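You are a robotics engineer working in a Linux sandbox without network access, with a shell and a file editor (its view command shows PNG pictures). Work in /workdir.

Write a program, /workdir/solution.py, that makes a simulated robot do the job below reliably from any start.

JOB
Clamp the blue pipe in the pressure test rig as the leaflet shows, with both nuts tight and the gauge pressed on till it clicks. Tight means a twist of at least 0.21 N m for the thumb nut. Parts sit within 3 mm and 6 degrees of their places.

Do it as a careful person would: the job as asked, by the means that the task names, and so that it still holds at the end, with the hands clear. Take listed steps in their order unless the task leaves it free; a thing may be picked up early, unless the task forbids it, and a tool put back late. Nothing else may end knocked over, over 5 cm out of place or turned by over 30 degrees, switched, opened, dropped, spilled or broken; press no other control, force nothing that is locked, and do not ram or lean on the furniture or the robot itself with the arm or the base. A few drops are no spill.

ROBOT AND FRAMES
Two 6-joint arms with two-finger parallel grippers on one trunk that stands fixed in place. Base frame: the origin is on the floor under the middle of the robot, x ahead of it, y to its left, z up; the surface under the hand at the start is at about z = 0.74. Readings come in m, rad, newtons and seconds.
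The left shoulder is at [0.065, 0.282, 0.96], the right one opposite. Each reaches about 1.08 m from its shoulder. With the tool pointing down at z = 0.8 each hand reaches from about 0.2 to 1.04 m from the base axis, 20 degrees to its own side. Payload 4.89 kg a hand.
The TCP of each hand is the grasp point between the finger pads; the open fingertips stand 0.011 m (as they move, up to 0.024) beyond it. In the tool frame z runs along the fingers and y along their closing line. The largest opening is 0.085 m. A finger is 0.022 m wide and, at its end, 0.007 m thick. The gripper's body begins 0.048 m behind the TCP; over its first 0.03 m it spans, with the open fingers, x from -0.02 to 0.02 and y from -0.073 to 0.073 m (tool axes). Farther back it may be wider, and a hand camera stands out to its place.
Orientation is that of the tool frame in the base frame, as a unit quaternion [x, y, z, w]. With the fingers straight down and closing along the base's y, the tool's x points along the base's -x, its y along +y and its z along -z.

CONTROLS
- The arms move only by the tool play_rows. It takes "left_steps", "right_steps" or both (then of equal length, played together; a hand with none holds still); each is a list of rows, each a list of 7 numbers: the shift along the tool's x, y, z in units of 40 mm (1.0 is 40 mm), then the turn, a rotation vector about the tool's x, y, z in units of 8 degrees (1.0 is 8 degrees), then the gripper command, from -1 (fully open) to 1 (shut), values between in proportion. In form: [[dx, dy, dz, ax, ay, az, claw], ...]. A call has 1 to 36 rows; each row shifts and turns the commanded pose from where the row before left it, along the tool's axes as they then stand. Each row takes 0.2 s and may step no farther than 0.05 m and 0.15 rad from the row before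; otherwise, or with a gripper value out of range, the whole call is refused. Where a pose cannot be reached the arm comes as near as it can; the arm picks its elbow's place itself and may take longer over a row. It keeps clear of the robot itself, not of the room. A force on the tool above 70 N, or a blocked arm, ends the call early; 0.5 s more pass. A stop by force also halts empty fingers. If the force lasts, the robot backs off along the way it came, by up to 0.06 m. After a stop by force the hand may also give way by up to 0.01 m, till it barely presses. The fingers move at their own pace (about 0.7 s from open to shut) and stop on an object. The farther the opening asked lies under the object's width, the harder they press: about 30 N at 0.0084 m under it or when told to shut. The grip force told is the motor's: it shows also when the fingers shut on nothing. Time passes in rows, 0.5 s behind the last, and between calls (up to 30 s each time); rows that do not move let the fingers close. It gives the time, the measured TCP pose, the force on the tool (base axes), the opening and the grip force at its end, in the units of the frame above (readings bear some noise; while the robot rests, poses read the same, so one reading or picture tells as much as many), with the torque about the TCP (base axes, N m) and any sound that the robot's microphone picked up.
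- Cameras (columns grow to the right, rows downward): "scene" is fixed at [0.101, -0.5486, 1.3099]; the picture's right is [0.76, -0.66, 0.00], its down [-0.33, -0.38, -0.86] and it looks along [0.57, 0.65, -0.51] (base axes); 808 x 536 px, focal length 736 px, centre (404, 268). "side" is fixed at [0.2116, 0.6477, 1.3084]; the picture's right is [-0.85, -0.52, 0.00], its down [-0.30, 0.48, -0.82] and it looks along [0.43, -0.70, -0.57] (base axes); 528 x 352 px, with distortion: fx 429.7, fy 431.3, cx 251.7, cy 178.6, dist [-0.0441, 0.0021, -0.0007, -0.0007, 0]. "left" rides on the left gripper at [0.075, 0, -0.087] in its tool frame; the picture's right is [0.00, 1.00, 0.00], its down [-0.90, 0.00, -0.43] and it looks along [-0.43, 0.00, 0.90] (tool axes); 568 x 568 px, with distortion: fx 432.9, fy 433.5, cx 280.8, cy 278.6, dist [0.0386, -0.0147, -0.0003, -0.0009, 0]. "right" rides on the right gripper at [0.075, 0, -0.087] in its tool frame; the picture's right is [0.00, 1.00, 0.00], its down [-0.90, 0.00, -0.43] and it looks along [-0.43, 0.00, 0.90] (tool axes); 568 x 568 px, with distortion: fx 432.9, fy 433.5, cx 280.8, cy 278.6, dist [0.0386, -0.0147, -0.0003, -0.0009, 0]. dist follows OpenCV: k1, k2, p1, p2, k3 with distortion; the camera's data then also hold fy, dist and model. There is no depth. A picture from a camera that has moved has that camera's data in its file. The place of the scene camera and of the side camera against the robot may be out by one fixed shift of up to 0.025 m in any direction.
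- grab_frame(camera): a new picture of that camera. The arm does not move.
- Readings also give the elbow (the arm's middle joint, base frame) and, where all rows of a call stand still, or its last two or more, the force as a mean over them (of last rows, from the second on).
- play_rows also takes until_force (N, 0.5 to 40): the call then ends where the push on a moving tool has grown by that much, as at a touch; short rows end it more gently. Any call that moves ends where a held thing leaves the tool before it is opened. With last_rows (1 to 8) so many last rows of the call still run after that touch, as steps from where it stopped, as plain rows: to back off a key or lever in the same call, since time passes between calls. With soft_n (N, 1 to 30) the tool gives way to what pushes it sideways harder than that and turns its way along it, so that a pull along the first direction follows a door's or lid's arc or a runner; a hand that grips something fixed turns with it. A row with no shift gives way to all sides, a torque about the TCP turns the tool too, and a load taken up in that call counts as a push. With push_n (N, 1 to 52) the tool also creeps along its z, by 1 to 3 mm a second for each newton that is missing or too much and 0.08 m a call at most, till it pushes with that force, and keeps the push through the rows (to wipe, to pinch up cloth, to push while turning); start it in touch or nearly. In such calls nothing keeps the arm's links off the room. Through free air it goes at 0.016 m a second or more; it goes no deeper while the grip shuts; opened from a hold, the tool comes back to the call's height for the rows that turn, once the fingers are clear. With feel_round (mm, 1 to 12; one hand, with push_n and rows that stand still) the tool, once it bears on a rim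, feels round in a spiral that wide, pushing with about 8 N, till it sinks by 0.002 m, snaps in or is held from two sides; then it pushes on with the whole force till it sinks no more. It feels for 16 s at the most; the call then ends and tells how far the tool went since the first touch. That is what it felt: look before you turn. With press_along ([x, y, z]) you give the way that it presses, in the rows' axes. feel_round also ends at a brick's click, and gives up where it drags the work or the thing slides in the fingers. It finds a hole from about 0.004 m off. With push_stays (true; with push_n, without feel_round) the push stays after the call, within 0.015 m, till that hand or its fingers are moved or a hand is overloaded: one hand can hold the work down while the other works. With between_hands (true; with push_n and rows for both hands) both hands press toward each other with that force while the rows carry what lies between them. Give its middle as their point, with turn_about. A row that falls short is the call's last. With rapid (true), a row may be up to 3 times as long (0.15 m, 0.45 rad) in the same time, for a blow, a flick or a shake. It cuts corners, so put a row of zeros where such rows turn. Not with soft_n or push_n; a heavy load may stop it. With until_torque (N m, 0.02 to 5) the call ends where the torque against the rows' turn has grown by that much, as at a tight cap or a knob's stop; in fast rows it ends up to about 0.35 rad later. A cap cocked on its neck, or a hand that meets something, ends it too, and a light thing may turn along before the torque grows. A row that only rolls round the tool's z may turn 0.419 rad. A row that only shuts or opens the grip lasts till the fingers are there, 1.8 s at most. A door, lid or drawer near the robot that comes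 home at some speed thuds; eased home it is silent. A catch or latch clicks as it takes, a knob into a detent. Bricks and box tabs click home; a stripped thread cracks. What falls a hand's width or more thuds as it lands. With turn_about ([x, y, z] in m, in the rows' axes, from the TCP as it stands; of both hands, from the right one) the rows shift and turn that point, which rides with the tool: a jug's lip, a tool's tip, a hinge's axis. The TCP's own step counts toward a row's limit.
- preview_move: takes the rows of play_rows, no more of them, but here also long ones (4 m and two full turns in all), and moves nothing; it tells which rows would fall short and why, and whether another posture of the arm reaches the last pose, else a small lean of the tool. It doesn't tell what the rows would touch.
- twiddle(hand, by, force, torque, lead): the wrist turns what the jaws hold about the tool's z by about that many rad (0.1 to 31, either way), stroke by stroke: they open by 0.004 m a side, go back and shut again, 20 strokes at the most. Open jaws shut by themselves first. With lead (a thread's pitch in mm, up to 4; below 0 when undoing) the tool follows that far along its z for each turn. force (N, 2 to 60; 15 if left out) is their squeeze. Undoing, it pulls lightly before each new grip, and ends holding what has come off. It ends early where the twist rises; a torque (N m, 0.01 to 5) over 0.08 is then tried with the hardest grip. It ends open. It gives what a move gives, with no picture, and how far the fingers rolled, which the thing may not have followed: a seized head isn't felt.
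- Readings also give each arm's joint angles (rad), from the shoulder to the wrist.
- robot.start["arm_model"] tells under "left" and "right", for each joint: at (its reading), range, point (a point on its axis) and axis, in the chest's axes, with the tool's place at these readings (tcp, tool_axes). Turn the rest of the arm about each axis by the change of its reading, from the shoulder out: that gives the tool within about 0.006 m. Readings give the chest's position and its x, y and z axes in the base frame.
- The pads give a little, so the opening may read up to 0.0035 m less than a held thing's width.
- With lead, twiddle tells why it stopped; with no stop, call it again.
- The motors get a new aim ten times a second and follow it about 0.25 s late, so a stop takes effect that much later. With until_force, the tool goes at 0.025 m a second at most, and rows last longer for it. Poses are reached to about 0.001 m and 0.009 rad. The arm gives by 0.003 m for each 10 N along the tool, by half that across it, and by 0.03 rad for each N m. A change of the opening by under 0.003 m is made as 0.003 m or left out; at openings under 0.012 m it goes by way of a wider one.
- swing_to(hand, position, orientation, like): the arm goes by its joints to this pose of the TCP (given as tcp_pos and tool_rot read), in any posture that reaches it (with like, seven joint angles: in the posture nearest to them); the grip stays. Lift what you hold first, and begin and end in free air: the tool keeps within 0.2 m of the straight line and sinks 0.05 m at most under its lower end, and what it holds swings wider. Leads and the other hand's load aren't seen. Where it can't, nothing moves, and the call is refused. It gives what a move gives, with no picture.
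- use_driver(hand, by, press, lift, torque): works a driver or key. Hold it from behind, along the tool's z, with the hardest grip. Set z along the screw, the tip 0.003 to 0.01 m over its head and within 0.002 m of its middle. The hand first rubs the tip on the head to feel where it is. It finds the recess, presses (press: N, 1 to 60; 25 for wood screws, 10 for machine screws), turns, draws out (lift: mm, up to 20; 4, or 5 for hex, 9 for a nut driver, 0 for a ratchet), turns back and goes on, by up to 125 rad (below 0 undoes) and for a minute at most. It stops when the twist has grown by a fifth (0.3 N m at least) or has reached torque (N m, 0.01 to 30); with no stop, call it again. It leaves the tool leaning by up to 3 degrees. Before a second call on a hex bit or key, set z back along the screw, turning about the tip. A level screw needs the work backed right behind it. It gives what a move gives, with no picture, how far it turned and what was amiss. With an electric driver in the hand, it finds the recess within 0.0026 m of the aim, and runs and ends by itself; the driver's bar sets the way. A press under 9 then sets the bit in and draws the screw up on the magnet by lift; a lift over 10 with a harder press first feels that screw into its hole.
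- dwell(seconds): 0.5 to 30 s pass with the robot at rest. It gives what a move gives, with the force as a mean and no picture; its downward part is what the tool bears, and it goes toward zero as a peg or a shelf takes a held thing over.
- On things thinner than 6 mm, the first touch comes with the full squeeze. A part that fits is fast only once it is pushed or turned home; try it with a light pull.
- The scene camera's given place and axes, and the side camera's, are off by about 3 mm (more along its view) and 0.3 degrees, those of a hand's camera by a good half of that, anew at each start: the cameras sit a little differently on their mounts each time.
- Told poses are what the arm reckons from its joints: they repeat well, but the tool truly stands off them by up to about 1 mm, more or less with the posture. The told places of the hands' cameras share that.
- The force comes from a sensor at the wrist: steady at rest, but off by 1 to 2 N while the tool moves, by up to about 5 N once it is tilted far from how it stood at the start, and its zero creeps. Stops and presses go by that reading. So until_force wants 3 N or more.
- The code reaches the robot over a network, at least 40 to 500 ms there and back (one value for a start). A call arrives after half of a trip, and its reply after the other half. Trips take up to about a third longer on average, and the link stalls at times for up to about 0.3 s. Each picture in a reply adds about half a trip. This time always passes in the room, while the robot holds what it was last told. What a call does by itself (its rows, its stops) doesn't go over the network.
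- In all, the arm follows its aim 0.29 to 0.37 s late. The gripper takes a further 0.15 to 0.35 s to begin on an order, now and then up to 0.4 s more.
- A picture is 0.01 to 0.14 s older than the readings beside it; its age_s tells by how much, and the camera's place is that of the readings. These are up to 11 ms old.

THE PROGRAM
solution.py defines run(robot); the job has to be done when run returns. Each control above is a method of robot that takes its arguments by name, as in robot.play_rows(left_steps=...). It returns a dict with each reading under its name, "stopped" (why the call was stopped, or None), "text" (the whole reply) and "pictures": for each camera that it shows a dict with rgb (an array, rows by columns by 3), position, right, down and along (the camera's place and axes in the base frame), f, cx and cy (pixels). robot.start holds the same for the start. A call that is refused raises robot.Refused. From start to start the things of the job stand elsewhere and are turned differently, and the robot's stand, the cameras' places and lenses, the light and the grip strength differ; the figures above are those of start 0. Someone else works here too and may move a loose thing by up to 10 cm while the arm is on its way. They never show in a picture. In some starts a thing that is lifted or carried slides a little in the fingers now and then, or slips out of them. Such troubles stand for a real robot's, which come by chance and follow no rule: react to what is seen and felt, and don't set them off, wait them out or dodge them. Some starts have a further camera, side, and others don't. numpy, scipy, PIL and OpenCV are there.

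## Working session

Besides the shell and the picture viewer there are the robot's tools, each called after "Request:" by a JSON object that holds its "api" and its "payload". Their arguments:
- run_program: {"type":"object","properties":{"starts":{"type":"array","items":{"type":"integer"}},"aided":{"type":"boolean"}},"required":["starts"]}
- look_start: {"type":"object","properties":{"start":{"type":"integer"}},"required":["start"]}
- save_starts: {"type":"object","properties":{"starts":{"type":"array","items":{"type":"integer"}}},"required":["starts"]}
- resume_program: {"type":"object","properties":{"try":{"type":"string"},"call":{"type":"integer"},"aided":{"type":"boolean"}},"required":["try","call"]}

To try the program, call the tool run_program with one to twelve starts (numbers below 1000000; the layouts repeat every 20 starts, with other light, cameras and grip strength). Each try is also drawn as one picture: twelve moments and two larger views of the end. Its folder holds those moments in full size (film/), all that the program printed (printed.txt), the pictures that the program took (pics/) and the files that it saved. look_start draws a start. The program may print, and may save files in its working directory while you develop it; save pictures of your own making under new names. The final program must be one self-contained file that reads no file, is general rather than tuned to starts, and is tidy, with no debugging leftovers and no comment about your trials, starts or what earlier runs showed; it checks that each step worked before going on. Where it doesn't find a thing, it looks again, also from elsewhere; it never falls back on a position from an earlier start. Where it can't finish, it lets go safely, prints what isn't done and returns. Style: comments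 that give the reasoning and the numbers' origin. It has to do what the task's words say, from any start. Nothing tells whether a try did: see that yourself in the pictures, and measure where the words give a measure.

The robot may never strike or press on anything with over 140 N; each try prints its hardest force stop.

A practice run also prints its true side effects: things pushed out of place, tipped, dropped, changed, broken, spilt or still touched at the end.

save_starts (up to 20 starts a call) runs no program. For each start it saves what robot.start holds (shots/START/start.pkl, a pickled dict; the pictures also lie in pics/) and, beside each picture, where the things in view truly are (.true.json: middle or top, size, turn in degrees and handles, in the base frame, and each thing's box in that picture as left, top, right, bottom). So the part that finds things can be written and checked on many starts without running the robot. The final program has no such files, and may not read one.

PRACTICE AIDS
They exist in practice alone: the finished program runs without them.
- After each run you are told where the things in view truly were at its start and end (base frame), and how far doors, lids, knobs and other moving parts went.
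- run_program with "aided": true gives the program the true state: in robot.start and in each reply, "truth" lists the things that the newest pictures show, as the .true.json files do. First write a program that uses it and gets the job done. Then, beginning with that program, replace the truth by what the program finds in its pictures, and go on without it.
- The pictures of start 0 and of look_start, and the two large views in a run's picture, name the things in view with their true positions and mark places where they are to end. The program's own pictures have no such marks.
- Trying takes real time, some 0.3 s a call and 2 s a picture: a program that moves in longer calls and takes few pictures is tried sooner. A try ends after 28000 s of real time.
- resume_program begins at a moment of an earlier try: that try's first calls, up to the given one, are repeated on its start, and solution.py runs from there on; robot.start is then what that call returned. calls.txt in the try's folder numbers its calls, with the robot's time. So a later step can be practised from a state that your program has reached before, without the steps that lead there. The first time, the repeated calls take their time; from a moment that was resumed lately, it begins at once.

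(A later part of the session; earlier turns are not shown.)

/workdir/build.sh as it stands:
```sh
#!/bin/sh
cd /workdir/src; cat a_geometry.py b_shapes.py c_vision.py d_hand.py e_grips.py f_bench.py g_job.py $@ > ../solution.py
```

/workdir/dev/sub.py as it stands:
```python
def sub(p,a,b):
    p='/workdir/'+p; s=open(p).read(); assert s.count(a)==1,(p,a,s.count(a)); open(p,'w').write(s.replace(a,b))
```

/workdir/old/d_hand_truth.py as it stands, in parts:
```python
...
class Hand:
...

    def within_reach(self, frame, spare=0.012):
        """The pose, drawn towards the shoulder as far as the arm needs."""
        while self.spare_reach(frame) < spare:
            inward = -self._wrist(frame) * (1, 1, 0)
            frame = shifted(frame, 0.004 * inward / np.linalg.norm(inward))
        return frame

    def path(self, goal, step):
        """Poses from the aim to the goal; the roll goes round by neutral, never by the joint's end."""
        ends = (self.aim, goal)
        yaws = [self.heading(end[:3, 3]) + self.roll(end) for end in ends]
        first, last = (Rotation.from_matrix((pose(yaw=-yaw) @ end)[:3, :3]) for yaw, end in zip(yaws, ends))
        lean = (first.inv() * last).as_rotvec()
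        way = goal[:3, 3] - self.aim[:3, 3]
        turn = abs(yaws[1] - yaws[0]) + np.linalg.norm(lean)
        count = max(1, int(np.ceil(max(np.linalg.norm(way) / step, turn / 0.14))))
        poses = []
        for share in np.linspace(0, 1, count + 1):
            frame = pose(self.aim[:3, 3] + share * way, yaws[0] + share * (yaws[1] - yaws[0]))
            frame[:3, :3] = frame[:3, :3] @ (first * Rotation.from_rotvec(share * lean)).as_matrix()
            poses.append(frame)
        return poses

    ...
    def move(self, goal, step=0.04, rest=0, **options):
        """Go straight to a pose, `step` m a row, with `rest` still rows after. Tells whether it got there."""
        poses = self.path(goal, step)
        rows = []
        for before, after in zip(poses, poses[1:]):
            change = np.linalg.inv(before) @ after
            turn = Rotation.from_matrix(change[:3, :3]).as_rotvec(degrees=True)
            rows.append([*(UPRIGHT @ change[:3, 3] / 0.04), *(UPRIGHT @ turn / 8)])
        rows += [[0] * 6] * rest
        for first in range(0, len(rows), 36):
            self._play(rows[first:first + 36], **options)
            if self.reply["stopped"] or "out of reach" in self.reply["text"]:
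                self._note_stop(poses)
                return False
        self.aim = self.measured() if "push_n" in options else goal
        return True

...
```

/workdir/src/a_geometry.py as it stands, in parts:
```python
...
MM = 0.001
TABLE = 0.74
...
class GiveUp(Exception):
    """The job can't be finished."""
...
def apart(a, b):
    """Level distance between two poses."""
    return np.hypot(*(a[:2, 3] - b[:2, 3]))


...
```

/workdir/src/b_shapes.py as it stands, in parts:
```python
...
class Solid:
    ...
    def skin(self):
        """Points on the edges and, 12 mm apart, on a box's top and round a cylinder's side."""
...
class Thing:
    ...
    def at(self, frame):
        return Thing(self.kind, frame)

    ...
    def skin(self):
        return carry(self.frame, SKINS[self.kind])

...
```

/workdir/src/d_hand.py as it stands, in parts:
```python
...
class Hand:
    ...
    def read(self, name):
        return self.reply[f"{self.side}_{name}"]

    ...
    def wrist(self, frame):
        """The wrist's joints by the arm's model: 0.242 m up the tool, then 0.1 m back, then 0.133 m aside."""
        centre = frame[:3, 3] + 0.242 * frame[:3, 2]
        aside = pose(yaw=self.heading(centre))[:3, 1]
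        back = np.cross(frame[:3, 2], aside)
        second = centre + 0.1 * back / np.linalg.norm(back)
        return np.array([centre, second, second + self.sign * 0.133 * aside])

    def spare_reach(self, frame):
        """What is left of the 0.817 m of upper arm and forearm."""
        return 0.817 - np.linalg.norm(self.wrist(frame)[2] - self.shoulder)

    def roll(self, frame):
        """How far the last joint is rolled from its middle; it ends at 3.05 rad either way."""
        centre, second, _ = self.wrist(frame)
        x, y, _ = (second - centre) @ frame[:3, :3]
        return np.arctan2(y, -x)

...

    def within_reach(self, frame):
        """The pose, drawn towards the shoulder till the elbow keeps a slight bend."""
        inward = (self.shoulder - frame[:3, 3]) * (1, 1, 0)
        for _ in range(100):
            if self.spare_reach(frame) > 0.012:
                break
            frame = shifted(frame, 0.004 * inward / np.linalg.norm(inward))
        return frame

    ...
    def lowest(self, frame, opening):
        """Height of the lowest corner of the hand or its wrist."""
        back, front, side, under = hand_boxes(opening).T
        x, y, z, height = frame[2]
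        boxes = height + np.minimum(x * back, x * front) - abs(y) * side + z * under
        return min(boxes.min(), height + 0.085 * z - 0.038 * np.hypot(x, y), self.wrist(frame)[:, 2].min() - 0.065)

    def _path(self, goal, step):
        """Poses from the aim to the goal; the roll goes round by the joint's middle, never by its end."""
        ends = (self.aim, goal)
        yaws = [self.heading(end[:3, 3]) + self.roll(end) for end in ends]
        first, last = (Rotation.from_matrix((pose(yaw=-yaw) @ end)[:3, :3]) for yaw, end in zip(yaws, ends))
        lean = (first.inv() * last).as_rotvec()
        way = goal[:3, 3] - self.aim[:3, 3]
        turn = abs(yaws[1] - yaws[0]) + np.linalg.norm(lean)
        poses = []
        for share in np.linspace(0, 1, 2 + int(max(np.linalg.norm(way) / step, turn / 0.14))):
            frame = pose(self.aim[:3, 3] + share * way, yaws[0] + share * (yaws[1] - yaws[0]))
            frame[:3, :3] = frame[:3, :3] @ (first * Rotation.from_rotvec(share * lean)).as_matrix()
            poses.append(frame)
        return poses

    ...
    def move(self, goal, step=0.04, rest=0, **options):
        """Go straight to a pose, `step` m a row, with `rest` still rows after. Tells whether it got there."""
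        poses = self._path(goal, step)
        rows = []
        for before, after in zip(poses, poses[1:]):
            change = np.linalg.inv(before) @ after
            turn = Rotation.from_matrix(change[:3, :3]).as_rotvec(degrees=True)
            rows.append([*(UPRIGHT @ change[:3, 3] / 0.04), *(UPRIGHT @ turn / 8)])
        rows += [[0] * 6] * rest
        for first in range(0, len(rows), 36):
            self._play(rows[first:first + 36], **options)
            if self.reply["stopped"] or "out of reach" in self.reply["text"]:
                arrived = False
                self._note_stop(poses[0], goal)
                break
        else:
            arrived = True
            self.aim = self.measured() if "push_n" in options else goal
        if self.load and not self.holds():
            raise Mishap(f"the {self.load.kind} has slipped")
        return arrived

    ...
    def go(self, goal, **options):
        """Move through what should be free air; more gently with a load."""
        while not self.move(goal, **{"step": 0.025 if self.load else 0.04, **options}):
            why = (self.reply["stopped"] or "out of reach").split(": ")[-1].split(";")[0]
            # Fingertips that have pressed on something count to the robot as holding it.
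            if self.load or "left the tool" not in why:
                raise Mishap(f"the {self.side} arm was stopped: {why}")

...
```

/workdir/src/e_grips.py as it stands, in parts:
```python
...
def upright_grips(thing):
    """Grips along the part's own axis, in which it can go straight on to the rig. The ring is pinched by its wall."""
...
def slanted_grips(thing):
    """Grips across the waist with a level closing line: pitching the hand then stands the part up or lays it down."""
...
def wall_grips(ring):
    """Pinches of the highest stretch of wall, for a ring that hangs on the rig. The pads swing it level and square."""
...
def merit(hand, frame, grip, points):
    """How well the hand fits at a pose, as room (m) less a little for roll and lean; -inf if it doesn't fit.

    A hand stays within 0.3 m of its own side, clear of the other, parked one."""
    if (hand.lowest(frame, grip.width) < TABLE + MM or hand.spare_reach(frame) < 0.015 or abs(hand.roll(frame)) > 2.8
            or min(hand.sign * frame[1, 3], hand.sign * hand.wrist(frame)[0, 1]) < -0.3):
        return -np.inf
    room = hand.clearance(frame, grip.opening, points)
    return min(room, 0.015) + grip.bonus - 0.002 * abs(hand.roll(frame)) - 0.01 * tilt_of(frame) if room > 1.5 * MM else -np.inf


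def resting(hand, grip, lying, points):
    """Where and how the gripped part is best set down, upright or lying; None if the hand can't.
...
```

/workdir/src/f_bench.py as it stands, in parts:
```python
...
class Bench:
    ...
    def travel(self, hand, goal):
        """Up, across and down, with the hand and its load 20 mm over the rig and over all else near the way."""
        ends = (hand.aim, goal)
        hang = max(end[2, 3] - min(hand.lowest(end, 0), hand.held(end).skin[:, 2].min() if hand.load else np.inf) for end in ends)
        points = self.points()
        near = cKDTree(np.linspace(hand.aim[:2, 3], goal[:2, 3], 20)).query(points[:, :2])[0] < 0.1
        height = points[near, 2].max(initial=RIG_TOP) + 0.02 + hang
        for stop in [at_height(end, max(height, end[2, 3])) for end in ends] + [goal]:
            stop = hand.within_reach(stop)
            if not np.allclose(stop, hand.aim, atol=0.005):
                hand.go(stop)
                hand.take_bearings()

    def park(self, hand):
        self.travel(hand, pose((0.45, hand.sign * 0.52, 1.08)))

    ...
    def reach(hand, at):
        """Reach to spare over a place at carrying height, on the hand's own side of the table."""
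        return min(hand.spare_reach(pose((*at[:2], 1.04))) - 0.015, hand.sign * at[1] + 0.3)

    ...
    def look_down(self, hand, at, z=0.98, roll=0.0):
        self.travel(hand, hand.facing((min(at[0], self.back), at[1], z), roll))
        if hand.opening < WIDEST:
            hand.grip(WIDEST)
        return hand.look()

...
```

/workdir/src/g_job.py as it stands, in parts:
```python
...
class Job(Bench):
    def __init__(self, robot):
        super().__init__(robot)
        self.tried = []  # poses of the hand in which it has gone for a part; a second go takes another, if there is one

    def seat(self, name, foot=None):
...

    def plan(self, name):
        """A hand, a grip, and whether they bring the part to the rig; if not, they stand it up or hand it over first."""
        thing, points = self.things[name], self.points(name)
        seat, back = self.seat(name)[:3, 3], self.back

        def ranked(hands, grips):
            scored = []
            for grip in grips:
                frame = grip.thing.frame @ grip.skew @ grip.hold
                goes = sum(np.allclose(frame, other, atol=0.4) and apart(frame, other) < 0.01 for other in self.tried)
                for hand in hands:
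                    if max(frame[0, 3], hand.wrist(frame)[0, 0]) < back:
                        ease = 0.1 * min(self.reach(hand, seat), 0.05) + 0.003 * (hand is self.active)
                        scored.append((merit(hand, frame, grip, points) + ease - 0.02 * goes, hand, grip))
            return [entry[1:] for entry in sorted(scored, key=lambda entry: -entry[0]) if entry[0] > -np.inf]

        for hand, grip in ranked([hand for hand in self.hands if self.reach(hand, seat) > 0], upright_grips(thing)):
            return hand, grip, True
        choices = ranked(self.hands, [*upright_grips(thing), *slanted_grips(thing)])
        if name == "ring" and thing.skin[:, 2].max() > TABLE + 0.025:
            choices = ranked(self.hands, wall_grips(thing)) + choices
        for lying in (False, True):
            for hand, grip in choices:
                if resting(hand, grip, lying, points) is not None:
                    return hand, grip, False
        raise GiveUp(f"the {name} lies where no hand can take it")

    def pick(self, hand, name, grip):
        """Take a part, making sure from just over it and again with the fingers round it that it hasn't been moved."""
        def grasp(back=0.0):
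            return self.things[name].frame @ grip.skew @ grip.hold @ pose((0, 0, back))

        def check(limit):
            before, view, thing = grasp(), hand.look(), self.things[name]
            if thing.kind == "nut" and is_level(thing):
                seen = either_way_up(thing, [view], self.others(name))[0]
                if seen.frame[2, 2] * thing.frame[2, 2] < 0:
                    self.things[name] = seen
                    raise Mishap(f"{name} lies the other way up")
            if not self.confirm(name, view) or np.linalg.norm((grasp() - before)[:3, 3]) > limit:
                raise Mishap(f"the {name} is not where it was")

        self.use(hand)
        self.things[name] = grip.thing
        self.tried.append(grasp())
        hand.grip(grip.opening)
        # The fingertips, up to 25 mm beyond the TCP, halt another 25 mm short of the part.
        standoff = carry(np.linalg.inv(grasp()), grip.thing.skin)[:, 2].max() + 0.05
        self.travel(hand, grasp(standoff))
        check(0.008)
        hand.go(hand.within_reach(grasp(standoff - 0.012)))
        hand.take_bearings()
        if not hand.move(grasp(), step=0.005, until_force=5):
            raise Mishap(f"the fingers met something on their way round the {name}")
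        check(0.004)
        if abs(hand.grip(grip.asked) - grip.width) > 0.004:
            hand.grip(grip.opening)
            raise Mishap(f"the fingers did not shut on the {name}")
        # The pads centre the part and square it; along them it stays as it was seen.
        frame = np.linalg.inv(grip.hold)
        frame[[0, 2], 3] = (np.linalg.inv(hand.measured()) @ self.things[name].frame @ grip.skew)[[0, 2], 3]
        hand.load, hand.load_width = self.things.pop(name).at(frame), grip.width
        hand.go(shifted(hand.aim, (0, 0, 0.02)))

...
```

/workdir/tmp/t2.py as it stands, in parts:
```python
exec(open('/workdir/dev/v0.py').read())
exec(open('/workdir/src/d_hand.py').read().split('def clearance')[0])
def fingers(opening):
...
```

View /workdir/tmp/a.png

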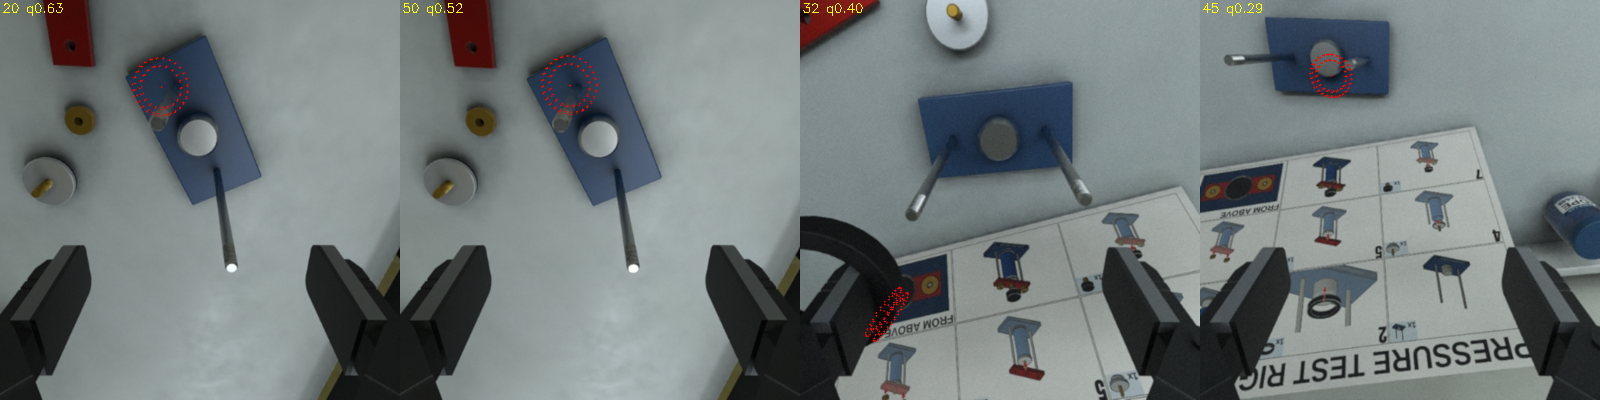

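Request:
{"api": "run_program", "payload": {"starts": [0,2,3,4,7,8], "aided": true}}

```text
start 0: the program ran to its end; ended at 509 s after 305 calls; force stops 0; side effects: rig nut1 was dropped, not set down; rig yoke was dropped, not set down; picture: runs/034_start0/film.png
truly, at the start (base frame, m): pipe test base middle [0.544, 0.098, 0.83], turned 160.0 degrees; seal ring middle [0.486, 0.263, 0.745], turned 151.0 degrees; water pipe middle [0.695, 0.104, 0.795], turned -138.0 degrees; end plug middle [0.688, 0.241, 0.766], turned -34.0 degrees; clamp bar middle [0.721, -0.089, 0.746], turned 105.0 degrees; thumb nut middle [0.417, -0.093, 0.747], turned 143.0 degrees; thumb nut middle [0.638, -0.109, 0.747], turned 129.0 degrees; pressure gauge middle [0.768, -0.223, 0.765], turned 143.0 degrees; gauge holder middle [0.66, -0.26, 0.751], turned -90.0 degrees; pellet jar middle [0.95, 0.45, 0.787], turned -89.0 degrees; leaflet middle [0.914, 0.06, 0.873], turned -91.0 degrees; retain box middle [0.93, 0.61, 0.777], turned -96.0 degrees
truly, at the end (base frame, m): pipe test base middle [0.544, 0.098, 0.83], turned 160.0 degrees; seal ring middle [0.544, 0.098, 0.763], turned 128.0 degrees; water pipe middle [0.544, 0.098, 0.823], turned -144.0 degrees; end plug middle [0.544, 0.098, 0.89], turned -44.0 degrees; clamp bar middle [0.544, 0.097, 0.894], turned -20.0 degrees; thumb nut middle [0.417, -0.093, 0.747], turned 143.0 degrees; thumb nut middle [0.193, 0.054, 0.053], turned 160.0 degrees; pressure gauge middle [0.768, -0.223, 0.765], turned 143.0 degrees
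Trying again: the ring is not where it was.
DROP bar from [ 29.  -0. 205.] -> [   2. -151.    6.] t180
The bar fell out of the fingers.
Trying again: the bar has slipped.
  CAUGHT bar q 0.00 [0.5451 0.0975 0.886 ] yaw -20 tilt 1.0
  CAUGHT bar q 0.00 [0.5452 0.0974 0.888 ] yaw -20 tilt 0.0
  SLID bar [ 0.6  0.  -2.4] -0.0
DROP nut 1 from [-41.  10. 205.] -> [ -55. -222.    7.] t0 [-336. -130. -169.] t90
The nut 1 fell out of the fingers.
Trying again: the nut has slipped.
  CAUGHT nut q 0.00 [0.5003 0.1136 0.9077] yaw -20 tilt 1.0
Trying again: the left arm was stopped: out of reach.
Stopped: the nut 1 is nowhere to be seen. Not done: fit the nut 1, fit the nut 2, tighten the nuts, press the gauge on.
turns cpu 23

start 2: the program ran to its end; ended at 1266 s after 545 calls; force stops 0; side effects: rig nut1 was dropped, not set down; rig nut0 was dropped, not set down; picture: runs/034_start2/film.png
truly, at the start (base frame, m): pipe test base middle [0.356, -0.051, 0.83], turned -111.0 degrees; seal ring middle [0.459, 0.386, 0.745], turned -108.0 degrees; water pipe middle [0.525, 0.291, 0.795], turned 38.0 degrees; end plug middle [0.585, 0.094, 0.766], turned -134.0 degrees; clamp bar middle [0.695, -0.11, 0.746], turned 110.0 degrees; thumb nut middle [0.586, 0.166, 0.747], turned -105.0 degrees; thumb nut middle [0.589, -0.279, 0.747], turned 28.0 degrees; pressure gauge middle [0.555, -0.028, 0.765], turned 82.0 degrees; gauge holder middle [0.61, -0.21, 0.751], turned -90.0 degrees; leaflet middle [0.835, 0.197, 0.873], turned -85.0 degrees
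truly, at the end (base frame, m): pipe test base middle [0.356, -0.051, 0.83], turned -111.0 degrees; seal ring middle [0.355, -0.051, 0.763], turned 129.0 degrees; water pipe middle [0.356, -0.052, 0.823], turned -26.0 degrees; end plug middle [0.355, -0.051, 0.89], turned -166.0 degrees; clamp bar middle [0.356, -0.052, 0.894], turned -110.0 degrees; thumb nut middle [0.372, -0.007, 0.907], turned 4.0 degrees; thumb nut middle [0.339, -0.095, 0.907], turned 22.0 degrees; pressure gauge middle [0.355, -0.051, 0.925], turned 80.0 degrees
Trying again: the ring is not where it was.
DROP bar from [ -4.   0. 205.] -> [ -3.  -1. 186.] t0
The bar fell out of the fingers.
Trying again: the bar has slipped.
  CAUGHT bar q 0.90 [ 0.356  -0.0484  0.9201] yaw -111 tilt 0.2
DROP nut 1 from [-66.  11. 205.] -> [-91.  -4.   7.] t180 [129. 300.   7.] t0
The nut 1 fell out of the fingers.
Trying again: the nut has slipped.
  CAUGHT nut q 0.00 [ 0.3728 -0.0073  0.907 ] yaw -111 tilt 0.0
PLAN nut 1 right direct False thing tilt 180 hand [0.3889 0.0475 0.7645] yaw 72 tilt 55.0 pitch 55 opening 0.048 room 0.005 bonus -0.007
PLAN nut 1 right direct False thing tilt 89 hand [0.5592 0.1685 0.7652] yaw -30 tilt 48.0 pitch 48 opening 0.048 room 0.027 bonus 0.007
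Trying again: the right arm was stopped: out of reach.
PLAN nut 1 right direct False thing tilt 89 hand [0.557  0.17   0.7676] yaw 150 tilt 36.0 pitch -36 opening 0.048 room 0.071 bonus 0.007
DROP nut 2 from [ 26.  17. 205.] -> [-48.   1. 175.] t0 [ 31. 143.   7.] t0
The nut 2 fell out of the fingers.
Trying again: the nut has slipped.
  CAUGHT nut q 0.00 [ 0.3384 -0.0953  0.907 ] yaw -111 tilt 0.1
  CAUGHT nut q 0.00 [ 0.3384 -0.0953  0.907 ] yaw -111 tilt 0.0
DROP gauge from [-17.  12. 205.] -> [-18.  12. 185.] t0
The gauge fell out of the fingers.
Trying again: the gauge has slipped.
  CAUGHT gauge q 0.03 [ 0.3537 -0.0515  0.9177] yaw -111 tilt 3.0
The pipe is clamped, both nuts are tight and the gauge has clicked on.
turns 1:34.0 2:38.5! 1:2.6! 1:1.2! 2:6.0 1:0.3! 2:0.5! cpu 47

start 3: the program ran to its end; ended at 987 s after 553 calls; force stops 0; side effects: rig nut0 on the floor; picture: runs/034_start3/film.png
truly, at the start (base frame, m): pipe test base middle [0.627, -0.067, 0.83], turned -155.0 degrees; seal ring middle [0.714, 0.205, 0.745], turned -12.0 degrees; water pipe middle [0.514, 0.137, 0.795], turned 59.0 degrees; end plug middle [0.712, 0.356, 0.766], turned 28.0 degrees; clamp bar middle [0.419, -0.077, 0.746], turned 56.0 degrees; thumb nut middle [0.731, -0.268, 0.747], turned -147.0 degrees; thumb nut middle [0.617, -0.375, 0.747], turned 110.0 degrees; pressure gauge middle [0.637, -0.189, 0.765], turned 1.0 degrees; gauge holder middle [0.66, -0.31, 0.751], turned -90.0 degrees; leaflet middle [0.876, 0.051, 0.873], turned -94.0 degrees
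truly, at the end (base frame, m): pipe test base middle [0.627, -0.067, 0.83], turned -155.0 degrees; seal ring middle [0.627, -0.068, 0.763], turned 20.0 degrees; water pipe middle [0.627, -0.067, 0.823], turned 62.0 degrees; end plug middle [0.627, -0.067, 0.89], turned -4.0 degrees; clamp bar middle [0.627, -0.068, 0.894], turned -155.0 degrees; thumb nut middle [0.614, 1.242, 0.014], turned 97.0 degrees; thumb nut middle [0.617, -0.375, 0.747], turned 110.0 degrees; pressure gauge middle [0.637, -0.189, 0.765], turned 1.0 degrees; gauge holder middle [0.66, -0.31, 0.751], turned -90.0 degrees
DROP bar from [-28.   0. 205.] -> [-25.   2. 185.] t4
The bar fell out of the fingers.
Trying again: the bar has slipped.
  CAUGHT bar q 0.40 [ 0.6314 -0.0663  0.9163] yaw -155 tilt 4.5
DROP nut 1 from [-55.   1. 205.] -> [-439. -888. -640.] t90 [138. 275.   7.] t0
The nut 1 fell out of the fingers.
Trying again: the nut has slipped.
  CAUGHT nut q 0.00 [ 0.6729 -0.0482  0.9381] yaw -155 tilt 5.4
Trying again: the left arm was stopped: out of reach.
Trying again: the left arm was stopped: out of reach.
Trying again: the left arm was stopped: out of reach.
Trying again: the left arm was stopped: out of reach.
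Trying again: the left arm was stopped: out of reach.
Trying again: the left arm was stopped: out of reach.
Trying again: the left arm was stopped: out of reach.
Trying again: the left arm was stopped: out of reach.
Trying again: the left arm was stopped: out of reach.
Stopped: ten tries went wrong. Not done: fit the nut 1, fit the nut 2, tighten the nuts, press the gauge on.
turns cpu 46

start 4: the program ran to its end; ended at 1338 s after 505 calls; force stops 0; side effects: none; picture: runs/034_start4/film.png
truly, at the start (base frame, m): pipe test base middle [0.631, 0.023, 0.83], turned 103.0 degrees; seal ring middle [0.661, 0.34, 0.745], turned -122.0 degrees; water pipe middle [0.605, 0.226, 0.795], turned 76.0 degrees; end plug middle [0.427, 0.235, 0.766], turned -83.0 degrees; clamp bar middle [0.52, -0.321, 0.746], turned 139.0 degrees; thumb nut middle [0.545, -0.097, 0.747], turned 66.0 degrees; thumb nut middle [0.764, -0.408, 0.747], turned -67.0 degrees; pressure gauge middle [0.668, -0.179, 0.765], turned -18.0 degrees; gauge holder middle [0.66, -0.31, 0.751], turned -90.0 degrees
truly, at the end (base frame, m): pipe test base middle [0.631, 0.024, 0.83], turned 103.0 degrees; seal ring middle [0.631, 0.023, 0.763], turned 153.0 degrees; water pipe middle [0.631, 0.024, 0.823], turned 70.0 degrees; end plug middle [0.63, 0.025, 0.89], turned -99.0 degrees; clamp bar middle [0.63, 0.024, 0.894], turned -77.0 degrees; thumb nut middle [0.62, 0.07, 0.907], turned 58.0 degrees; thumb nut middle [0.641, -0.022, 0.907], turned -26.0 degrees; pressure gauge middle [0.63, 0.025, 0.925], turned 7.0 degrees; gauge holder middle [0.66, -0.31, 0.751], turned -90.0 degrees
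DROP bar from [ 10.  -0. 205.] -> [  9.  -2. 186.] t0
The bar fell out of the fingers.
Trying again: the bar has slipped.
  CAUGHT bar q 0.93 [0.6298 0.0319 0.9199] yaw 102 tilt 0.4
DROP nut 1 from [-45. -12. 205.] -> [-98. 110.   7.] t0 [   9. -112.    7.] t180
The nut 1 fell out of the fingers.
Trying again: the nut has slipped.
  CAUGHT nut q 0.00 [ 0.6414 -0.0238  0.9388] yaw 103 tilt 1.1
  CAUGHT nut q 0.00 [ 0.6406 -0.0225  0.907 ] yaw 103 tilt 0.0
PLAN nut 1 left direct False thing tilt 180 hand [0.7335 0.0639 0.7669] yaw -63 tilt 42.0 pitch -42 opening 0.048 room 0.017 bonus -0.007
PLAN nut 1 left direct False thing tilt 89 hand [0.436  0.1973 0.7655] yaw -93 tilt 48.0 pitch 48 opening 0.048 room 0.094 bonus 0.007
Trying again: the nut 1 is not where it was.
DROP nut 2 from [ 36. -16. 205.] -> [ 37. -16. 167.] t0 [-47.   1. 175.] t0
The nut 2 fell out of the fingers.
Trying again: the nut has slipped.
  CAUGHT nut q 0.06 [0.6217 0.0684 0.9257] yaw 103 tilt 6.0
DROP gauge from [  0.  -0. 205.] -> [  0.   1. 186.] t0
The gauge fell out of the fingers.
Trying again: the gauge has slipped.
The pipe is clamped, both nuts are tight and the gauge has clicked on.
turns 1:34.0 2:38.3! 1:1.7! 1:2.6! 2:6.0 1:0.3! 2:0.0! cpu 32

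start 7: the program ran to its end; ended at 1546 s after 680 calls; force stops 0; side effects: rig nut0 was dropped, not set down; rig gauge was dropped, not set down; rig nut1 was dropped, not set down; picture: runs/034_start7/film.png
truly, at the start (base frame, m): pipe test base middle [0.401, 0.049, 0.83], turned -164.0 degrees; seal ring middle [0.524, 0.269, 0.745], turned -50.0 degrees; water pipe middle [0.614, 0.201, 0.795], turned -74.0 degrees; end plug middle [0.569, 0.018, 0.766], turned 112.0 degrees; clamp bar middle [0.549, -0.134, 0.746], turned -63.0 degrees; thumb nut middle [0.523, 0.168, 0.747], turned 16.0 degrees; thumb nut middle [0.6, 0.126, 0.747], turned 62.0 degrees; pressure gauge middle [0.354, -0.071, 0.765], turned 124.0 degrees; gauge holder middle [0.61, -0.26, 0.751], turned -90.0 degrees; pellet jar middle [0.9, 0.45, 0.787], turned -89.0 degrees; leaflet middle [0.849, -0.013, 0.873], turned -87.0 degrees
truly, at the end (base frame, m): pipe test base middle [0.401, 0.052, 0.83], turned -162.0 degrees; seal ring middle [0.402, 0.052, 0.763], turned -55.0 degrees; water pipe middle [0.402, 0.052, 0.823], turned -92.0 degrees; end plug middle [0.402, 0.052, 0.89], turned 87.0 degrees; clamp bar middle [0.401, 0.052, 0.894], turned 17.0 degrees; thumb nut middle [0.446, 0.066, 0.907], turned 44.0 degrees; thumb nut middle [0.357, 0.038, 0.907], turned -73.0 degrees; pressure gauge middle [0.402, 0.052, 0.925], turned -58.0 degrees
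Trying again: the ring is not where it was.
The ring fell out of the fingers.
Trying again: the ring has slipped.
The plug fell out of the fingers.
Trying again: the plug has slipped.
The bar fell out of the fingers.
Trying again: the bar has slipped.
  LOWER bar left 2.3
DROP nut 1 from [-63.  16. 205.] -> [-57.  18.  25.] t180 [-212.  -20.    7.] t0
The nut 1 fell out of the fingers.
Trying again: the nut has slipped.
  CAUGHT nut q 0.00 [0.4458 0.0622 0.9075] yaw -165 tilt 1.3
PLAN nut 1 left direct False thing tilt 180 hand [0.4709 0.0439 0.7839] yaw -21 tilt 48.0 pitch 48 opening 0.048 room 0.003 bonus -0.007
PLAN nut 1 left direct False thing tilt 89 hand [ 0.586  -0.1036  0.7653] yaw -121 tilt 48.0 pitch 48 opening 0.048 room 0.060 bonus 0.007
PLAN nut 1 left direct False thing tilt 91 hand [ 0.608  -0.0731  0.7655] yaw 60 tilt 48.0 pitch 48 opening 0.048 room 0.066 bonus 0.007
The nut 1 fell out of the fingers.
Trying again: the nut has slipped.
DROP nut 2 from [ 31.  22. 205.] -> [-47.   0. 175.] t0 [ 26. 102.   7.] t0
The nut 2 fell out of the fingers.
Trying again: the nut has slipped.
  CAUGHT nut q 0.00 [0.3566 0.0376 0.9203] yaw -162 tilt 0.7
  CAUGHT nut q 0.00 [0.3569 0.0375 0.907 ] yaw -162 tilt 0.4
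DROP gauge from [ -3.   4. 205.] -> [ 82. 289.  21.] t63
The gauge fell out of the fingers.
Trying again: the gauge has slipped.
  CAUGHT gauge q 0.03 [0.4016 0.054  0.9184] yaw -162 tilt 3.6
  CAUGHT gauge q 0.00 [0.4016 0.052  0.902 ] yaw -162 tilt 0.0
PLAN gauge right direct False thing tilt 63 hand [ 0.3906 -0.2849  0.776 ] yaw 16 tilt 15.0 pitch -15 opening 0.070 room 0.173 bonus 0.012
  SLID gauge [-0.7  0.1 -1.9] -0.0
  SLID gauge [-0.  -0.  -5.9] 0.0
The pipe is clamped, both nuts are tight and the gauge has clicked on.
turns 1:34.0 2:38.3! 1:1.8! 1:5.8! 2:1.3! 1:0.0! 2:5.8! 1:0.0! 2:0.3! cpu 54

start 8: the program ran to its end; ended at 1522 s after 667 calls; force stops 0; side effects: rig gauge was dropped, not set down; rig nut0 was dropped, not set down; picture: runs/034_start8/film.png
truly, at the start (base frame, m): pipe test base middle [0.683, 0.124, 0.83], turned -99.0 degrees; seal ring middle [0.634, 0.259, 0.745], turned -152.0 degrees; water pipe middle [0.443, -0.009, 0.795], turned -99.0 degrees; end plug middle [0.575, 0.116, 0.766], turned -82.0 degrees; clamp bar middle [0.542, -0.017, 0.746], turned 102.0 degrees; thumb nut middle [0.436, -0.091, 0.747], turned 53.0 degrees; thumb nut middle [0.607, -0.168, 0.747], turned -120.0 degrees; pressure gauge middle [0.743, -0.193, 0.765], turned -144.0 degrees; gauge holder middle [0.66, -0.26, 0.751], turned -90.0 degrees; leaflet middle [0.9, 0.101, 0.873], turned -88.0 degrees
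truly, at the end (base frame, m): pipe test base middle [0.683, 0.124, 0.83], turned -98.0 degrees; seal ring middle [0.683, 0.124, 0.763], turned 115.0 degrees; water pipe middle [0.683, 0.124, 0.823], turned -115.0 degrees; end plug middle [0.683, 0.124, 0.89], turned -76.0 degrees; clamp bar middle [0.683, 0.123, 0.894], turned 81.0 degrees; thumb nut middle [0.69, 0.17, 0.907], turned -8.0 degrees; thumb nut middle [0.676, 0.077, 0.907], turned -50.0 degrees; pressure gauge middle [0.387, 0.192, 0.765], turned -110.0 degrees
 nut 2 from [ 47.  -4. 205.] -> [ 59. -87.   7.] t0 [-47.  -0. 175.] t0
The nut 2 fell out of the fingers.
Trying again: the nut has slipped.
  CAUGHT nut q 0.00 [0.6871 0.1707 0.9068] yaw 81 tilt 2.5
  CAUGHT nut q 0.00 [0.6928 0.1717 0.9121] yaw 81 tilt 1.1
PLAN nut 2 left direct False thing tilt 0 hand [0.7803 0.168  0.7701] yaw -9 tilt 15.0 pitch 15 opening 0.048 room 0.002 bonus 0.001
DROP gauge from [  8.  -9. 205.] -> [ 56. -97.  25.] t90
The gauge fell out of the fingers.
Trying again: the gauge has slipped.
  CAUGHT gauge q 0.02 [0.6827 0.1265 0.9321] yaw 82 tilt 2.0
  CAUGHT gauge q 0.00 [0.6823 0.1284 0.8949] yaw 82 tilt 1.4
PLAN gauge left direct False thing tilt 90 hand [0.7749 0.1576 0.7758] yaw -148 tilt 0.0 pitch 0 opening 0.070 room 0.002 bonus 0.012
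The gauge fell out of the fingers.
Trying again: the gauge has slipped.
PLAN gauge left direct False thing tilt 89 hand [0.3687 0.1986 0.7723] yaw -20 tilt 36.0 pitch -36 opening 0.070 room 0.254 bonus 0.012
Trying again: the left arm was stopped: out of reach.
PLAN gauge right direct False thing tilt 91 hand [0.3679 0.1999 0.7694] yaw 160 tilt 48.0 pitch 48 opening 0.070 room 0.253 bonus 0.012
Trying again: the right arm was stopped: out of reach.
PLAN gauge left direct False thing tilt 91 hand [0.357  0.2034 0.7734] yaw -20 tilt 36.0 pitch -36 opening 0.070 room 0.265 bonus -0.007
Trying again: the left arm was stopped: out of reach.
PLAN gauge left direct False thing tilt 91 hand [0.3693 0.1989 0.7705] yaw -20 tilt 36.0 pitch -36 opening 0.070 room 0.253 bonus 0.012
Trying again: the left arm was stopped: out of reach.
PLAN gauge right direct False thing tilt 91 hand [0.3553 0.2045 0.7691] yaw 160 tilt 48.0 pitch 48 opening 0.070 room 0.266 bonus -0.007
Trying again: the right arm was stopped: out of reach.
PLAN gauge right direct False thing tilt 91 hand [0.3677 0.1997 0.7692] yaw 160 tilt 48.0 pitch 48 opening 0.070 room 0.253 bonus 0.012
Trying again: the right arm was stopped: out of reach.
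PLAN gauge left direct False thing tilt 91 hand [0.3572 0.2036 0.773 ] yaw -20 tilt 36.0 pitch -36 opening 0.070 room 0.265 bonus -0.007
Trying again: the left arm was stopped: out of reach.
PLAN gauge left direct False thing tilt 91 hand [0.3694 0.1993 0.7702] yaw -20 tilt 36.0 pitch -36 opening 0.070 room 0.252 bonus 0.012
Trying again: the left arm was stopped: out of reach.
Stopped: ten tries went wrong. Not done: press the gauge on.
turns 1:34.0 2:38.4! 1:1.8! 1:1.4! 2:0.0! 1:0.0! 2:0.2! cpu 77
```

```bash
cd /workdir && grep -h -B2 "out of reach, appr" runs/034_start8/log.txt runs/034_start2/log.txt runs/034_start0/log.txt | cut -c1-260 | head -40;  grep -h -B2 "out of reach, appr" runs/034_start3/log.txt | cut -c1-260 | head -8; ls runs/034_start8 | grep -v pkl; grep -n "out of reach" runs/034_start8/calls.txt | head -3 | cut -c1-600
```

```text
      #571 1336.7 l grip<pick<handle [0.3879 0.1922 0.9792] yaw -95 tilt 0.1 F [-0.4, -0.3, -0.4] Tz 0.03 w 0.0699 0.0
      #572 1340.3 l move<go<travel [0.3318 0.2114 0.9662] yaw -19 tilt 36.1 F [-0.3, 1.3, -0.3] Tz -0.1 w 0.0699 0.0
      #573 1341.3 l move<go<travel [0.332  0.2115 0.9538] yaw -19 tilt 36.1 F [-0.1, 0.6, 0.0] Tz -0.04 w 0.0699 0.0 left hand out of reach, approached as far as the arm can: row 1 (row 1: the arm would meet the robot's body; s
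--
      #584 1359.8 l move<go<travel [0.4495 0.5205 1.0802] yaw 0 tilt 0.2 F [0.5, 0.1, -0.4] Tz 0.0 w 0.0853 0.1
      #585 1361.2 r grip<pick<handle [ 0.4509 -0.5201  1.0804] yaw 0 tilt 0.3 F [-0.2, 0.3, 0.5] Tz -0.02 w 0.0699 0.2
      #586 1366.6 r move<go<travel [0.3341 0.1473 0.9755] yaw 145 tilt 43.3 F [-0.5, 1.7, 1.6] Tz -0.11 w 0.0699 0.2 right hand out of reach, approached as far as the arm can: row 23 (row 23: the arm would meet the other arm; s
--
      #596 1388.8 l grip<pick<handle [0.3879 0.1929 0.9796] yaw 65 tilt 0.1 F [0.4, 0.3, -0.5] Tz 0.0 w 0.0699 0.0
      #597 1392.8 l move<go<travel [0.3252 0.2147 0.966 ] yaw -20 tilt 36.1 F [-0.3, 1.0, 0.6] Tz -0.07 w 0.0699 0.1
      #598 1393.8 l move<go<travel [0.3255 0.2144 0.9599] yaw -20 tilt 36.1 F [-0.1, 1.0, 0.3] Tz -0.07 w 0.0699 0.0 left hand out of reach, approached as far as the arm can: row 1 (row 1: the arm would meet the robot's body; s
--
      #609 1410.9 l grip<pick<handle [0.3882 0.192  0.9803] yaw 65 tilt 0.3 F [0.6, 0.6, -0.1] Tz -0.01 w 0.0699 0.0
      #610 1414.9 l move<go<travel [0.3319 0.2121 0.9665] yaw -20 tilt 36.1 F [-0.8, 0.6, -0.2] Tz -0.02 w 0.0699 0.0
      #611 1415.9 l move<go<travel [0.3322 0.2121 0.953 ] yaw -20 tilt 36.1 F [0.1, 1.3, 0.6] Tz -0.11 w 0.0699 0.1 left hand out of reach, approached as far as the arm can: row 1 (row 1: the arm would meet the robot's body; s
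--
      #622 1434.6 l move<go<travel [0.4489 0.5198 1.08  ] yaw 0 tilt 0.4 F [-0.1, 0.9, -0.8] Tz 0.01 w 0.0853 0.1
      #623 1435.6 r grip<pick<handle [ 0.4503 -0.5203  1.0799] yaw 0 tilt 0.4 F [0.0, 0.2, 0.2] Tz -0.02 w 0.0699 0.0
      #624 1441.0 r move<go<travel [0.3297 0.1408 0.974 ] yaw 144 tilt 43.3 F [-0.1, 1.0, 1.2] Tz -0.06 w 0.0699 0.0 right hand out of reach, approached as far as the arm can: row 23 (row 23: the arm would meet the other arm; s
--
      #634 1462.8 l move<go<travel [0.4503 0.5202 1.0815] yaw 0 tilt 0.3 F [0.0, 0.3, -0.6] Tz 0.0 w 0.0853 0.0
      #635 1463.8 r grip<pick<handle [ 0.4487 -0.5212  1.0793] yaw -0 tilt 0.3 F [0.0, 0.2, 0.4] Tz -0.02 w 0.0699 0.1
      #636 1469.2 r move<go<travel [0.3342 0.1464 0.9752] yaw 145 tilt 43.5 F [-0.1, 1.1, 1.2] Tz -0.11 w 0.0699 0.0 right hand out of reach, approached as far as the arm can: row 23 (row 23: the arm would meet the other arm; s
--
      #646 1491.5 l grip<pick<handle [0.3873 0.1928 0.9803] yaw 65 tilt 0.1 F [0.8, 0.2, -0.2] Tz 0.0 w 0.0699 0.1
      #647 1495.5 l move<go<travel [0.3253 0.2143 0.9673] yaw -20 tilt 36.1 F [0.3, 0.6, -0.5] Tz -0.05 w 0.0699 0.1
      #648 1496.5 l move<go<travel [0.3246 0.2149 0.9578] yaw -20 tilt 36.0 F [-0.8, 1.3, 0.1] Tz -0.08 w 0.0699 0.1 left hand out of reach, approached as far as the arm can: row 1 (row 1: the arm would meet the robot's body; s
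--
      #659 1513.7 l grip<pick<handle [0.3884 0.1928 0.9797] yaw 65 tilt 0.1 F [0.0, 0.6, -0.2] Tz 0.01 w 0.0699 0.0
      #660 1517.7 l move<go<travel [0.3321 0.2114 0.9657] yaw -20 tilt 36.2 F [-0.6, 1.0, -0.3] Tz -0.07 w 0.0699 0.1
      #661 1518.7 l move<go<travel [0.3324 0.2119 0.9521] yaw -20 tilt 36.2 F [-1.1, 1.2, -0.3] Tz -0.08 w 0.0699 0.1 left hand out of reach, approached as far as the arm can: row 1 (row 1: the arm would meet the robot's body; s
--
PLAN nut 1 right direct False thing tilt 89 hand [0.5592 0.1685 0.7652] yaw -30 tilt 48.0 pitch 48 opening 0.048 room 0.027 bonus 0.007
      #253  426.6 r grip<pick<handle [0.5466 0.1762 0.9806] yaw 121 tilt 0.3 F [-0.6, 0.2, -1.4] Tz -0.03 w 0.0472 0.1
      #254  430.0 r move<go<travel [0.5668 0.1615 0.9715] yaw 42 tilt 24.7 F [-0.3, -0.3, -1.2] Tz 0.0 w 0.0472 0.0 right hand out of reach, approached as far as the arm can: row 13 (row 13: joint 3 at its end (1 is at the sho
--
   picture 84 look_down-locate
  FIND nut q 0.30 [0.223  0.495  0.7598] yaw 138 tilt 143.9 1s 3
      #266  442.6 l move<go<travel [0.2417 0.5107 1.0072] yaw 70 tilt 0.3 F [0.1, 0.4, 0.7] Tz 0.0 w 0.0852 0.1 left hand out of reach, approached as far as the arm can: row 4 (row 4: the arm would meet the robot's body; s
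   picture 75 look_down-locate
  FIND nut q 0.38 [0.2115 0.4853 0.7455] yaw -153 tilt 37.8 1s 3
      #246  419.2 l move<go<travel [0.2447 0.5055 1.0128] yaw 69 tilt 0.3 F [0.3, 0.1, 0.6] Tz 0.01 w 0.0851 0.1 left hand out of reach, approached as far as the arm can: row 4 (row 4: the arm would meet the robot's body; s
--
   picture 89 look_down-locate
  FIND nut q 0.41 [0.2176 0.4826 0.745 ] yaw 76 tilt 34.3 1s 3
      #283  487.3 l move<go<travel [0.2444 0.5053 1.0113] yaw 69 tilt 0.3 F [0.2, -0.1, 0.7] Tz -0.01 w 0.0851 0.0 left hand out of reach, approached as far as the arm can: row 4 (row 4: the arm would meet the robot's body; s
--
calls.txt
film
film.png
log.txt
pics
printed.txt
solution.py
```

```bash
cd /workdir && python3 - <<'E'
import sys; sys.path.insert(0,'dev')
from sub import sub
s=open('src/g_job.py').read()
a=s.index('    def plan('); b=s.index('    def pick(')
s=s[:a]+'''    def plan(self, name):
        """A hand, a grip, and whether they bring the part to the rig; if not, they stand it up or hand it over first."""
        thing, points = self.things[name], self.points(name)
        seat, back = self.seat(name)[:3, 3], self.back

        def ranked(hands, grips, allowed):
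            scored = []
            for grip, hand in product(grips, hands):
                frame = grip.thing.frame @ grip.skew @ grip.hold
                failures = sum(by is hand and np.allclose(frame, other, atol=0.2) and apart(frame, other) < 0.03
                               for by, other in self.failed)
                if failures <= allowed and max(frame[0, 3], hand.wrist(frame)[0, 0]) < back:
                    ease = 0.1 * min(self.reach(hand, seat), 0.05) + 0.003 * (hand is self.active)
                    scored.append((merit(hand, frame, grip, points) + ease, hand, grip))
            return [entry[1:] for entry in sorted(scored, key=lambda entry: -entry[0]) if entry[0] > -np.inf]

        # A grip that has failed is tried again only when there is no other.
        for allowed in range(len(self.failed) + 1):
            direct = ranked([hand for hand in self.hands if self.reach(hand, seat) > 0], upright_grips(thing), allowed)
            if direct:
                return *direct[0], True
            choices = ranked(self.hands, [*upright_grips(thing), *slanted_grips(thing)], allowed)
            if name == "ring" and thing.skin[:, 2].max() > TABLE + 0.025:
                choices = ranked(self.hands, wall_grips(thing), allowed) + choices
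            for lying, (hand, grip) in product((False, True), choices):
                if resting(hand, grip, lying, points) is not None:
                    return hand, grip, False
        raise GiveUp(f"the {name} lies where no hand can take it")

'''+s[b:]
open('src/g_job.py','w').write(s)
sub('src/g_job.py','''        self.tried = []  # poses of the hand in which it has gone for a part; a second go takes another, if there is one
''','''        self.failed = []  # hands and poses in which a grip has come to nothing
''')
sub('src/g_job.py','''        self.tried.append(grasp())
''','''        self.failed.append((hand, grasp()))  # till it has worked
''')
sub('src/g_job.py','''        # The pads centre the part and square it;''','''        self.failed.pop()
        # The pads centre the part and square it;''')
sub('src/e_grips.py','''    A hand stays within 0.3 m of its own side, clear of the other, parked one."""
    if (hand.lowest(frame, grip.width) < TABLE + MM or hand.spare_reach(frame) < 0.015 or abs(hand.roll(frame)) > 2.8
            or min(hand.sign * frame[1, 3], hand.sign * hand.wrist(frame)[0, 1]) < -0.3):
''','''    A hand stays within 0.3 m of its own side, clear of the other, parked one, and its wrist 0.24 m before the trunk."""
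    x, y, _ = hand.wrist(frame)[0]
    if (hand.lowest(frame, grip.width) < TABLE + MM or hand.spare_reach(frame) < 0.015 or abs(hand.roll(frame)) > 2.8
            or min(hand.sign * frame[1, 3], hand.sign * y) < -0.3 or x < 0.24):
''')
sub('src/f_bench.py','''(min(at[0], self.back), at[1], z)''','''(np.clip(at[0], 0.3, self.back), at[1], z)''')
sub('src/f_bench.py','''            if not np.allclose(stop, hand.aim, atol=0.005):
''','''            if not np.allclose(stop, hand.aim, atol=0.005):
                # A slanted hand that turns swings its wrist outward, maybe farther than it is at either end.
                farthest = min(hand.path(stop, 0.04), key=hand.spare_reach)
                if hand.spare_reach(farthest) < 0.005:
                    hand.go(hand.within_reach(farthest, 0.04))
''')
sub('src/d_hand.py','def _path(','def path(')
sub('src/d_hand.py','self._path(','self.path(')
sub('src/d_hand.py','def within_reach(self, frame):','def within_reach(self, frame, spare=0.012):')
sub('src/d_hand.py','if self.spare_reach(frame) > 0.012:','if self.spare_reach(frame) > spare:')
E
python3 --version; ls runs/034_start8/ | grep -n "s1[0-9][0-9]" | tail -40 | head -12; grep -n "PLAN gauge left direct False thing tilt 89" -B12 runs/034_start8/log.txt | grep -v "<travel" | cut -c1-150 | head -14
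```

```text
Python 3.13.15
146:s139_look_down-locate.pkl
147:s140_look_down-locate.pkl
148:s141_look_down-locate.pkl
149:s142_look_down-locate.pkl
150:s143_look_down-locate.pkl
151:s144_look_down-locate.pkl
152:s145_look_down-locate.pkl
153:s146_look_down-locate.pkl
154:s147_look_down-locate.pkl
155:s148_look_down-locate.pkl
156:s149_look_down-locate.pkl
157:s150_look_down-locate.pkl
761-   picture 146 look_down-locate
762-  FIND gauge q 0.02 [1.039  0.6831 0.74  ] yaw -54 tilt 0.0 1s 4
764-   picture 147 look_down-locate
765-  FIND gauge q 0.79 [0.4119 0.1844 0.7658] yaw 161 tilt 90.3 1s 3
767-   picture 148 look_down-locate
769-   picture 149 look_down-locate
771-   picture 150 look_down-locate
772-  FIND gauge q 0.81 [0.4105 0.1837 0.7642] yaw 161 tilt 89.2 3s 9
773:PLAN gauge left direct False thing tilt 89 hand [0.3687 0.1986 0.7723] yaw -20 tilt 36.0 pitch -36 opening 0.070 room 0.254 bonus 0.012
```

```bash
cd /workdir && sed -n 765,776p runs/034_start8/log.txt | cut -c1-120; grep -n "PLAN gauge left direct False thing tilt 89" -B14 runs/034_start8/log.txt | cut -c1-120; python3 dev/mkresume.py 034_start8 150 8 8 && sed -n 560,575p runs/034_start8/calls.txt | cut -c1-120
```

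```text
  FIND gauge q 0.79 [0.4119 0.1844 0.7658] yaw 161 tilt 90.3 1s 3
      #565 1322.8 l move<go<travel [0.388  0.1928 0.9798] yaw -15 tilt 0.3 F [-0.3, 0.5, 0.4] Tz 0.01 w 0.0853 0.1
   picture 148 look_down-locate
      #567 1326.1 l move<go<travel [0.3878 0.1925 0.9789] yaw 65 tilt 0.2 F [0.6, 0.9, -0.4] Tz 0.03 w 0.0853 0.0
   picture 149 look_down-locate
      #569 1331.2 l move<go<travel [0.3879 0.1922 0.9791] yaw -95 tilt 0.2 F [-0.3, 0.0, 0.4] Tz 0.03 w 0.0853 0.1
   picture 150 look_down-locate
  FIND gauge q 0.81 [0.4105 0.1837 0.7642] yaw 161 tilt 89.2 3s 9
PLAN gauge left direct False thing tilt 89 hand [0.3687 0.1986 0.7723] yaw -20 tilt 36.0 pitch -36 opening 0.070 room 0.
      #571 1336.7 l grip<pick<handle [0.3879 0.1922 0.9792] yaw -95 tilt 0.1 F [-0.4, -0.3, -0.4] Tz 0.03 w 0.0699 0.0
      #572 1340.3 l move<go<travel [0.3318 0.2114 0.9662] yaw -19 tilt 36.1 F [-0.3, 1.3, -0.3] Tz -0.1 w 0.0699 0.0
      #573 1341.3 l move<go<travel [0.332  0.2115 0.9538] yaw -19 tilt 36.1 F [-0.1, 0.6, 0.0] Tz -0.04 w 0.0699 0.0 lef
759-  FIND gauge q 0.07 [ 1.0473 -0.3809  0.74  ] yaw -95 tilt 0.0 1s 4
760-      #561 1316.0 l move<go<travel [0.5494 0.5601 1.0978] yaw 31 tilt 0.5 F [0.0, 0.2, -0.2] Tz 0.0 w 0.0853 0.0
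761-   picture 146 look_down-locate
762-  FIND gauge q 0.02 [1.039  0.6831 0.74  ] yaw -54 tilt 0.0 1s 4
763-      #563 1320.2 l move<go<travel [0.3188 0.2004 1.0992] yaw -17 tilt 0.3 F [0.0, 0.7, -0.3] Tz 0.0 w 0.0853 0.0
764-   picture 147 look_down-locate
765-  FIND gauge q 0.79 [0.4119 0.1844 0.7658] yaw 161 tilt 90.3 1s 3
766-      #565 1322.8 l move<go<travel [0.388  0.1928 0.9798] yaw -15 tilt 0.3 F [-0.3, 0.5, 0.4] Tz 0.01 w 0.0853 0.1
767-   picture 148 look_down-locate
768-      #567 1326.1 l move<go<travel [0.3878 0.1925 0.9789] yaw 65 tilt 0.2 F [0.6, 0.9, -0.4] Tz 0.03 w 0.0853 0.0
769-   picture 149 look_down-locate
770-      #569 1331.2 l move<go<travel [0.3879 0.1922 0.9791] yaw -95 tilt 0.2 F [-0.3, 0.0, 0.4] Tz 0.03 w 0.0853 0.1
771-   picture 150 look_down-locate
772-  FIND gauge q 0.81 [0.4105 0.1837 0.7642] yaw 161 tilt 89.2 3s 9
773:PLAN gauge left direct False thing tilt 89 hand [0.3687 0.1986 0.7723] yaw -20 tilt 36.0 pitch -36 opening 0.070 roo
['base', 'leaflet', 'holder'] ['ring', 'pipe', 'plug', 'bar', 'nut 1', 'nut 2'] left {'left': 3, 'right': 3}
560 1300.6 s play_rows
561 1303.0 s play_rows
562 1303.2 s grab_frame
563 1310.0 s play_rows
564 1310.1 s grab_frame
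565 1316.0 s play_rows
566 1316.1 s grab_frame
567 1320.2 s play_rows
568 1320.4 s grab_frame
569 1322.8 s play_rows
570 1323.0 s grab_frame
571 1326.1 s play_rows
572 1326.3 s grab_frame
573 1331.2 s play_rows
574 1331.4 s grab_frame
575 1336.7 s play_rows
```

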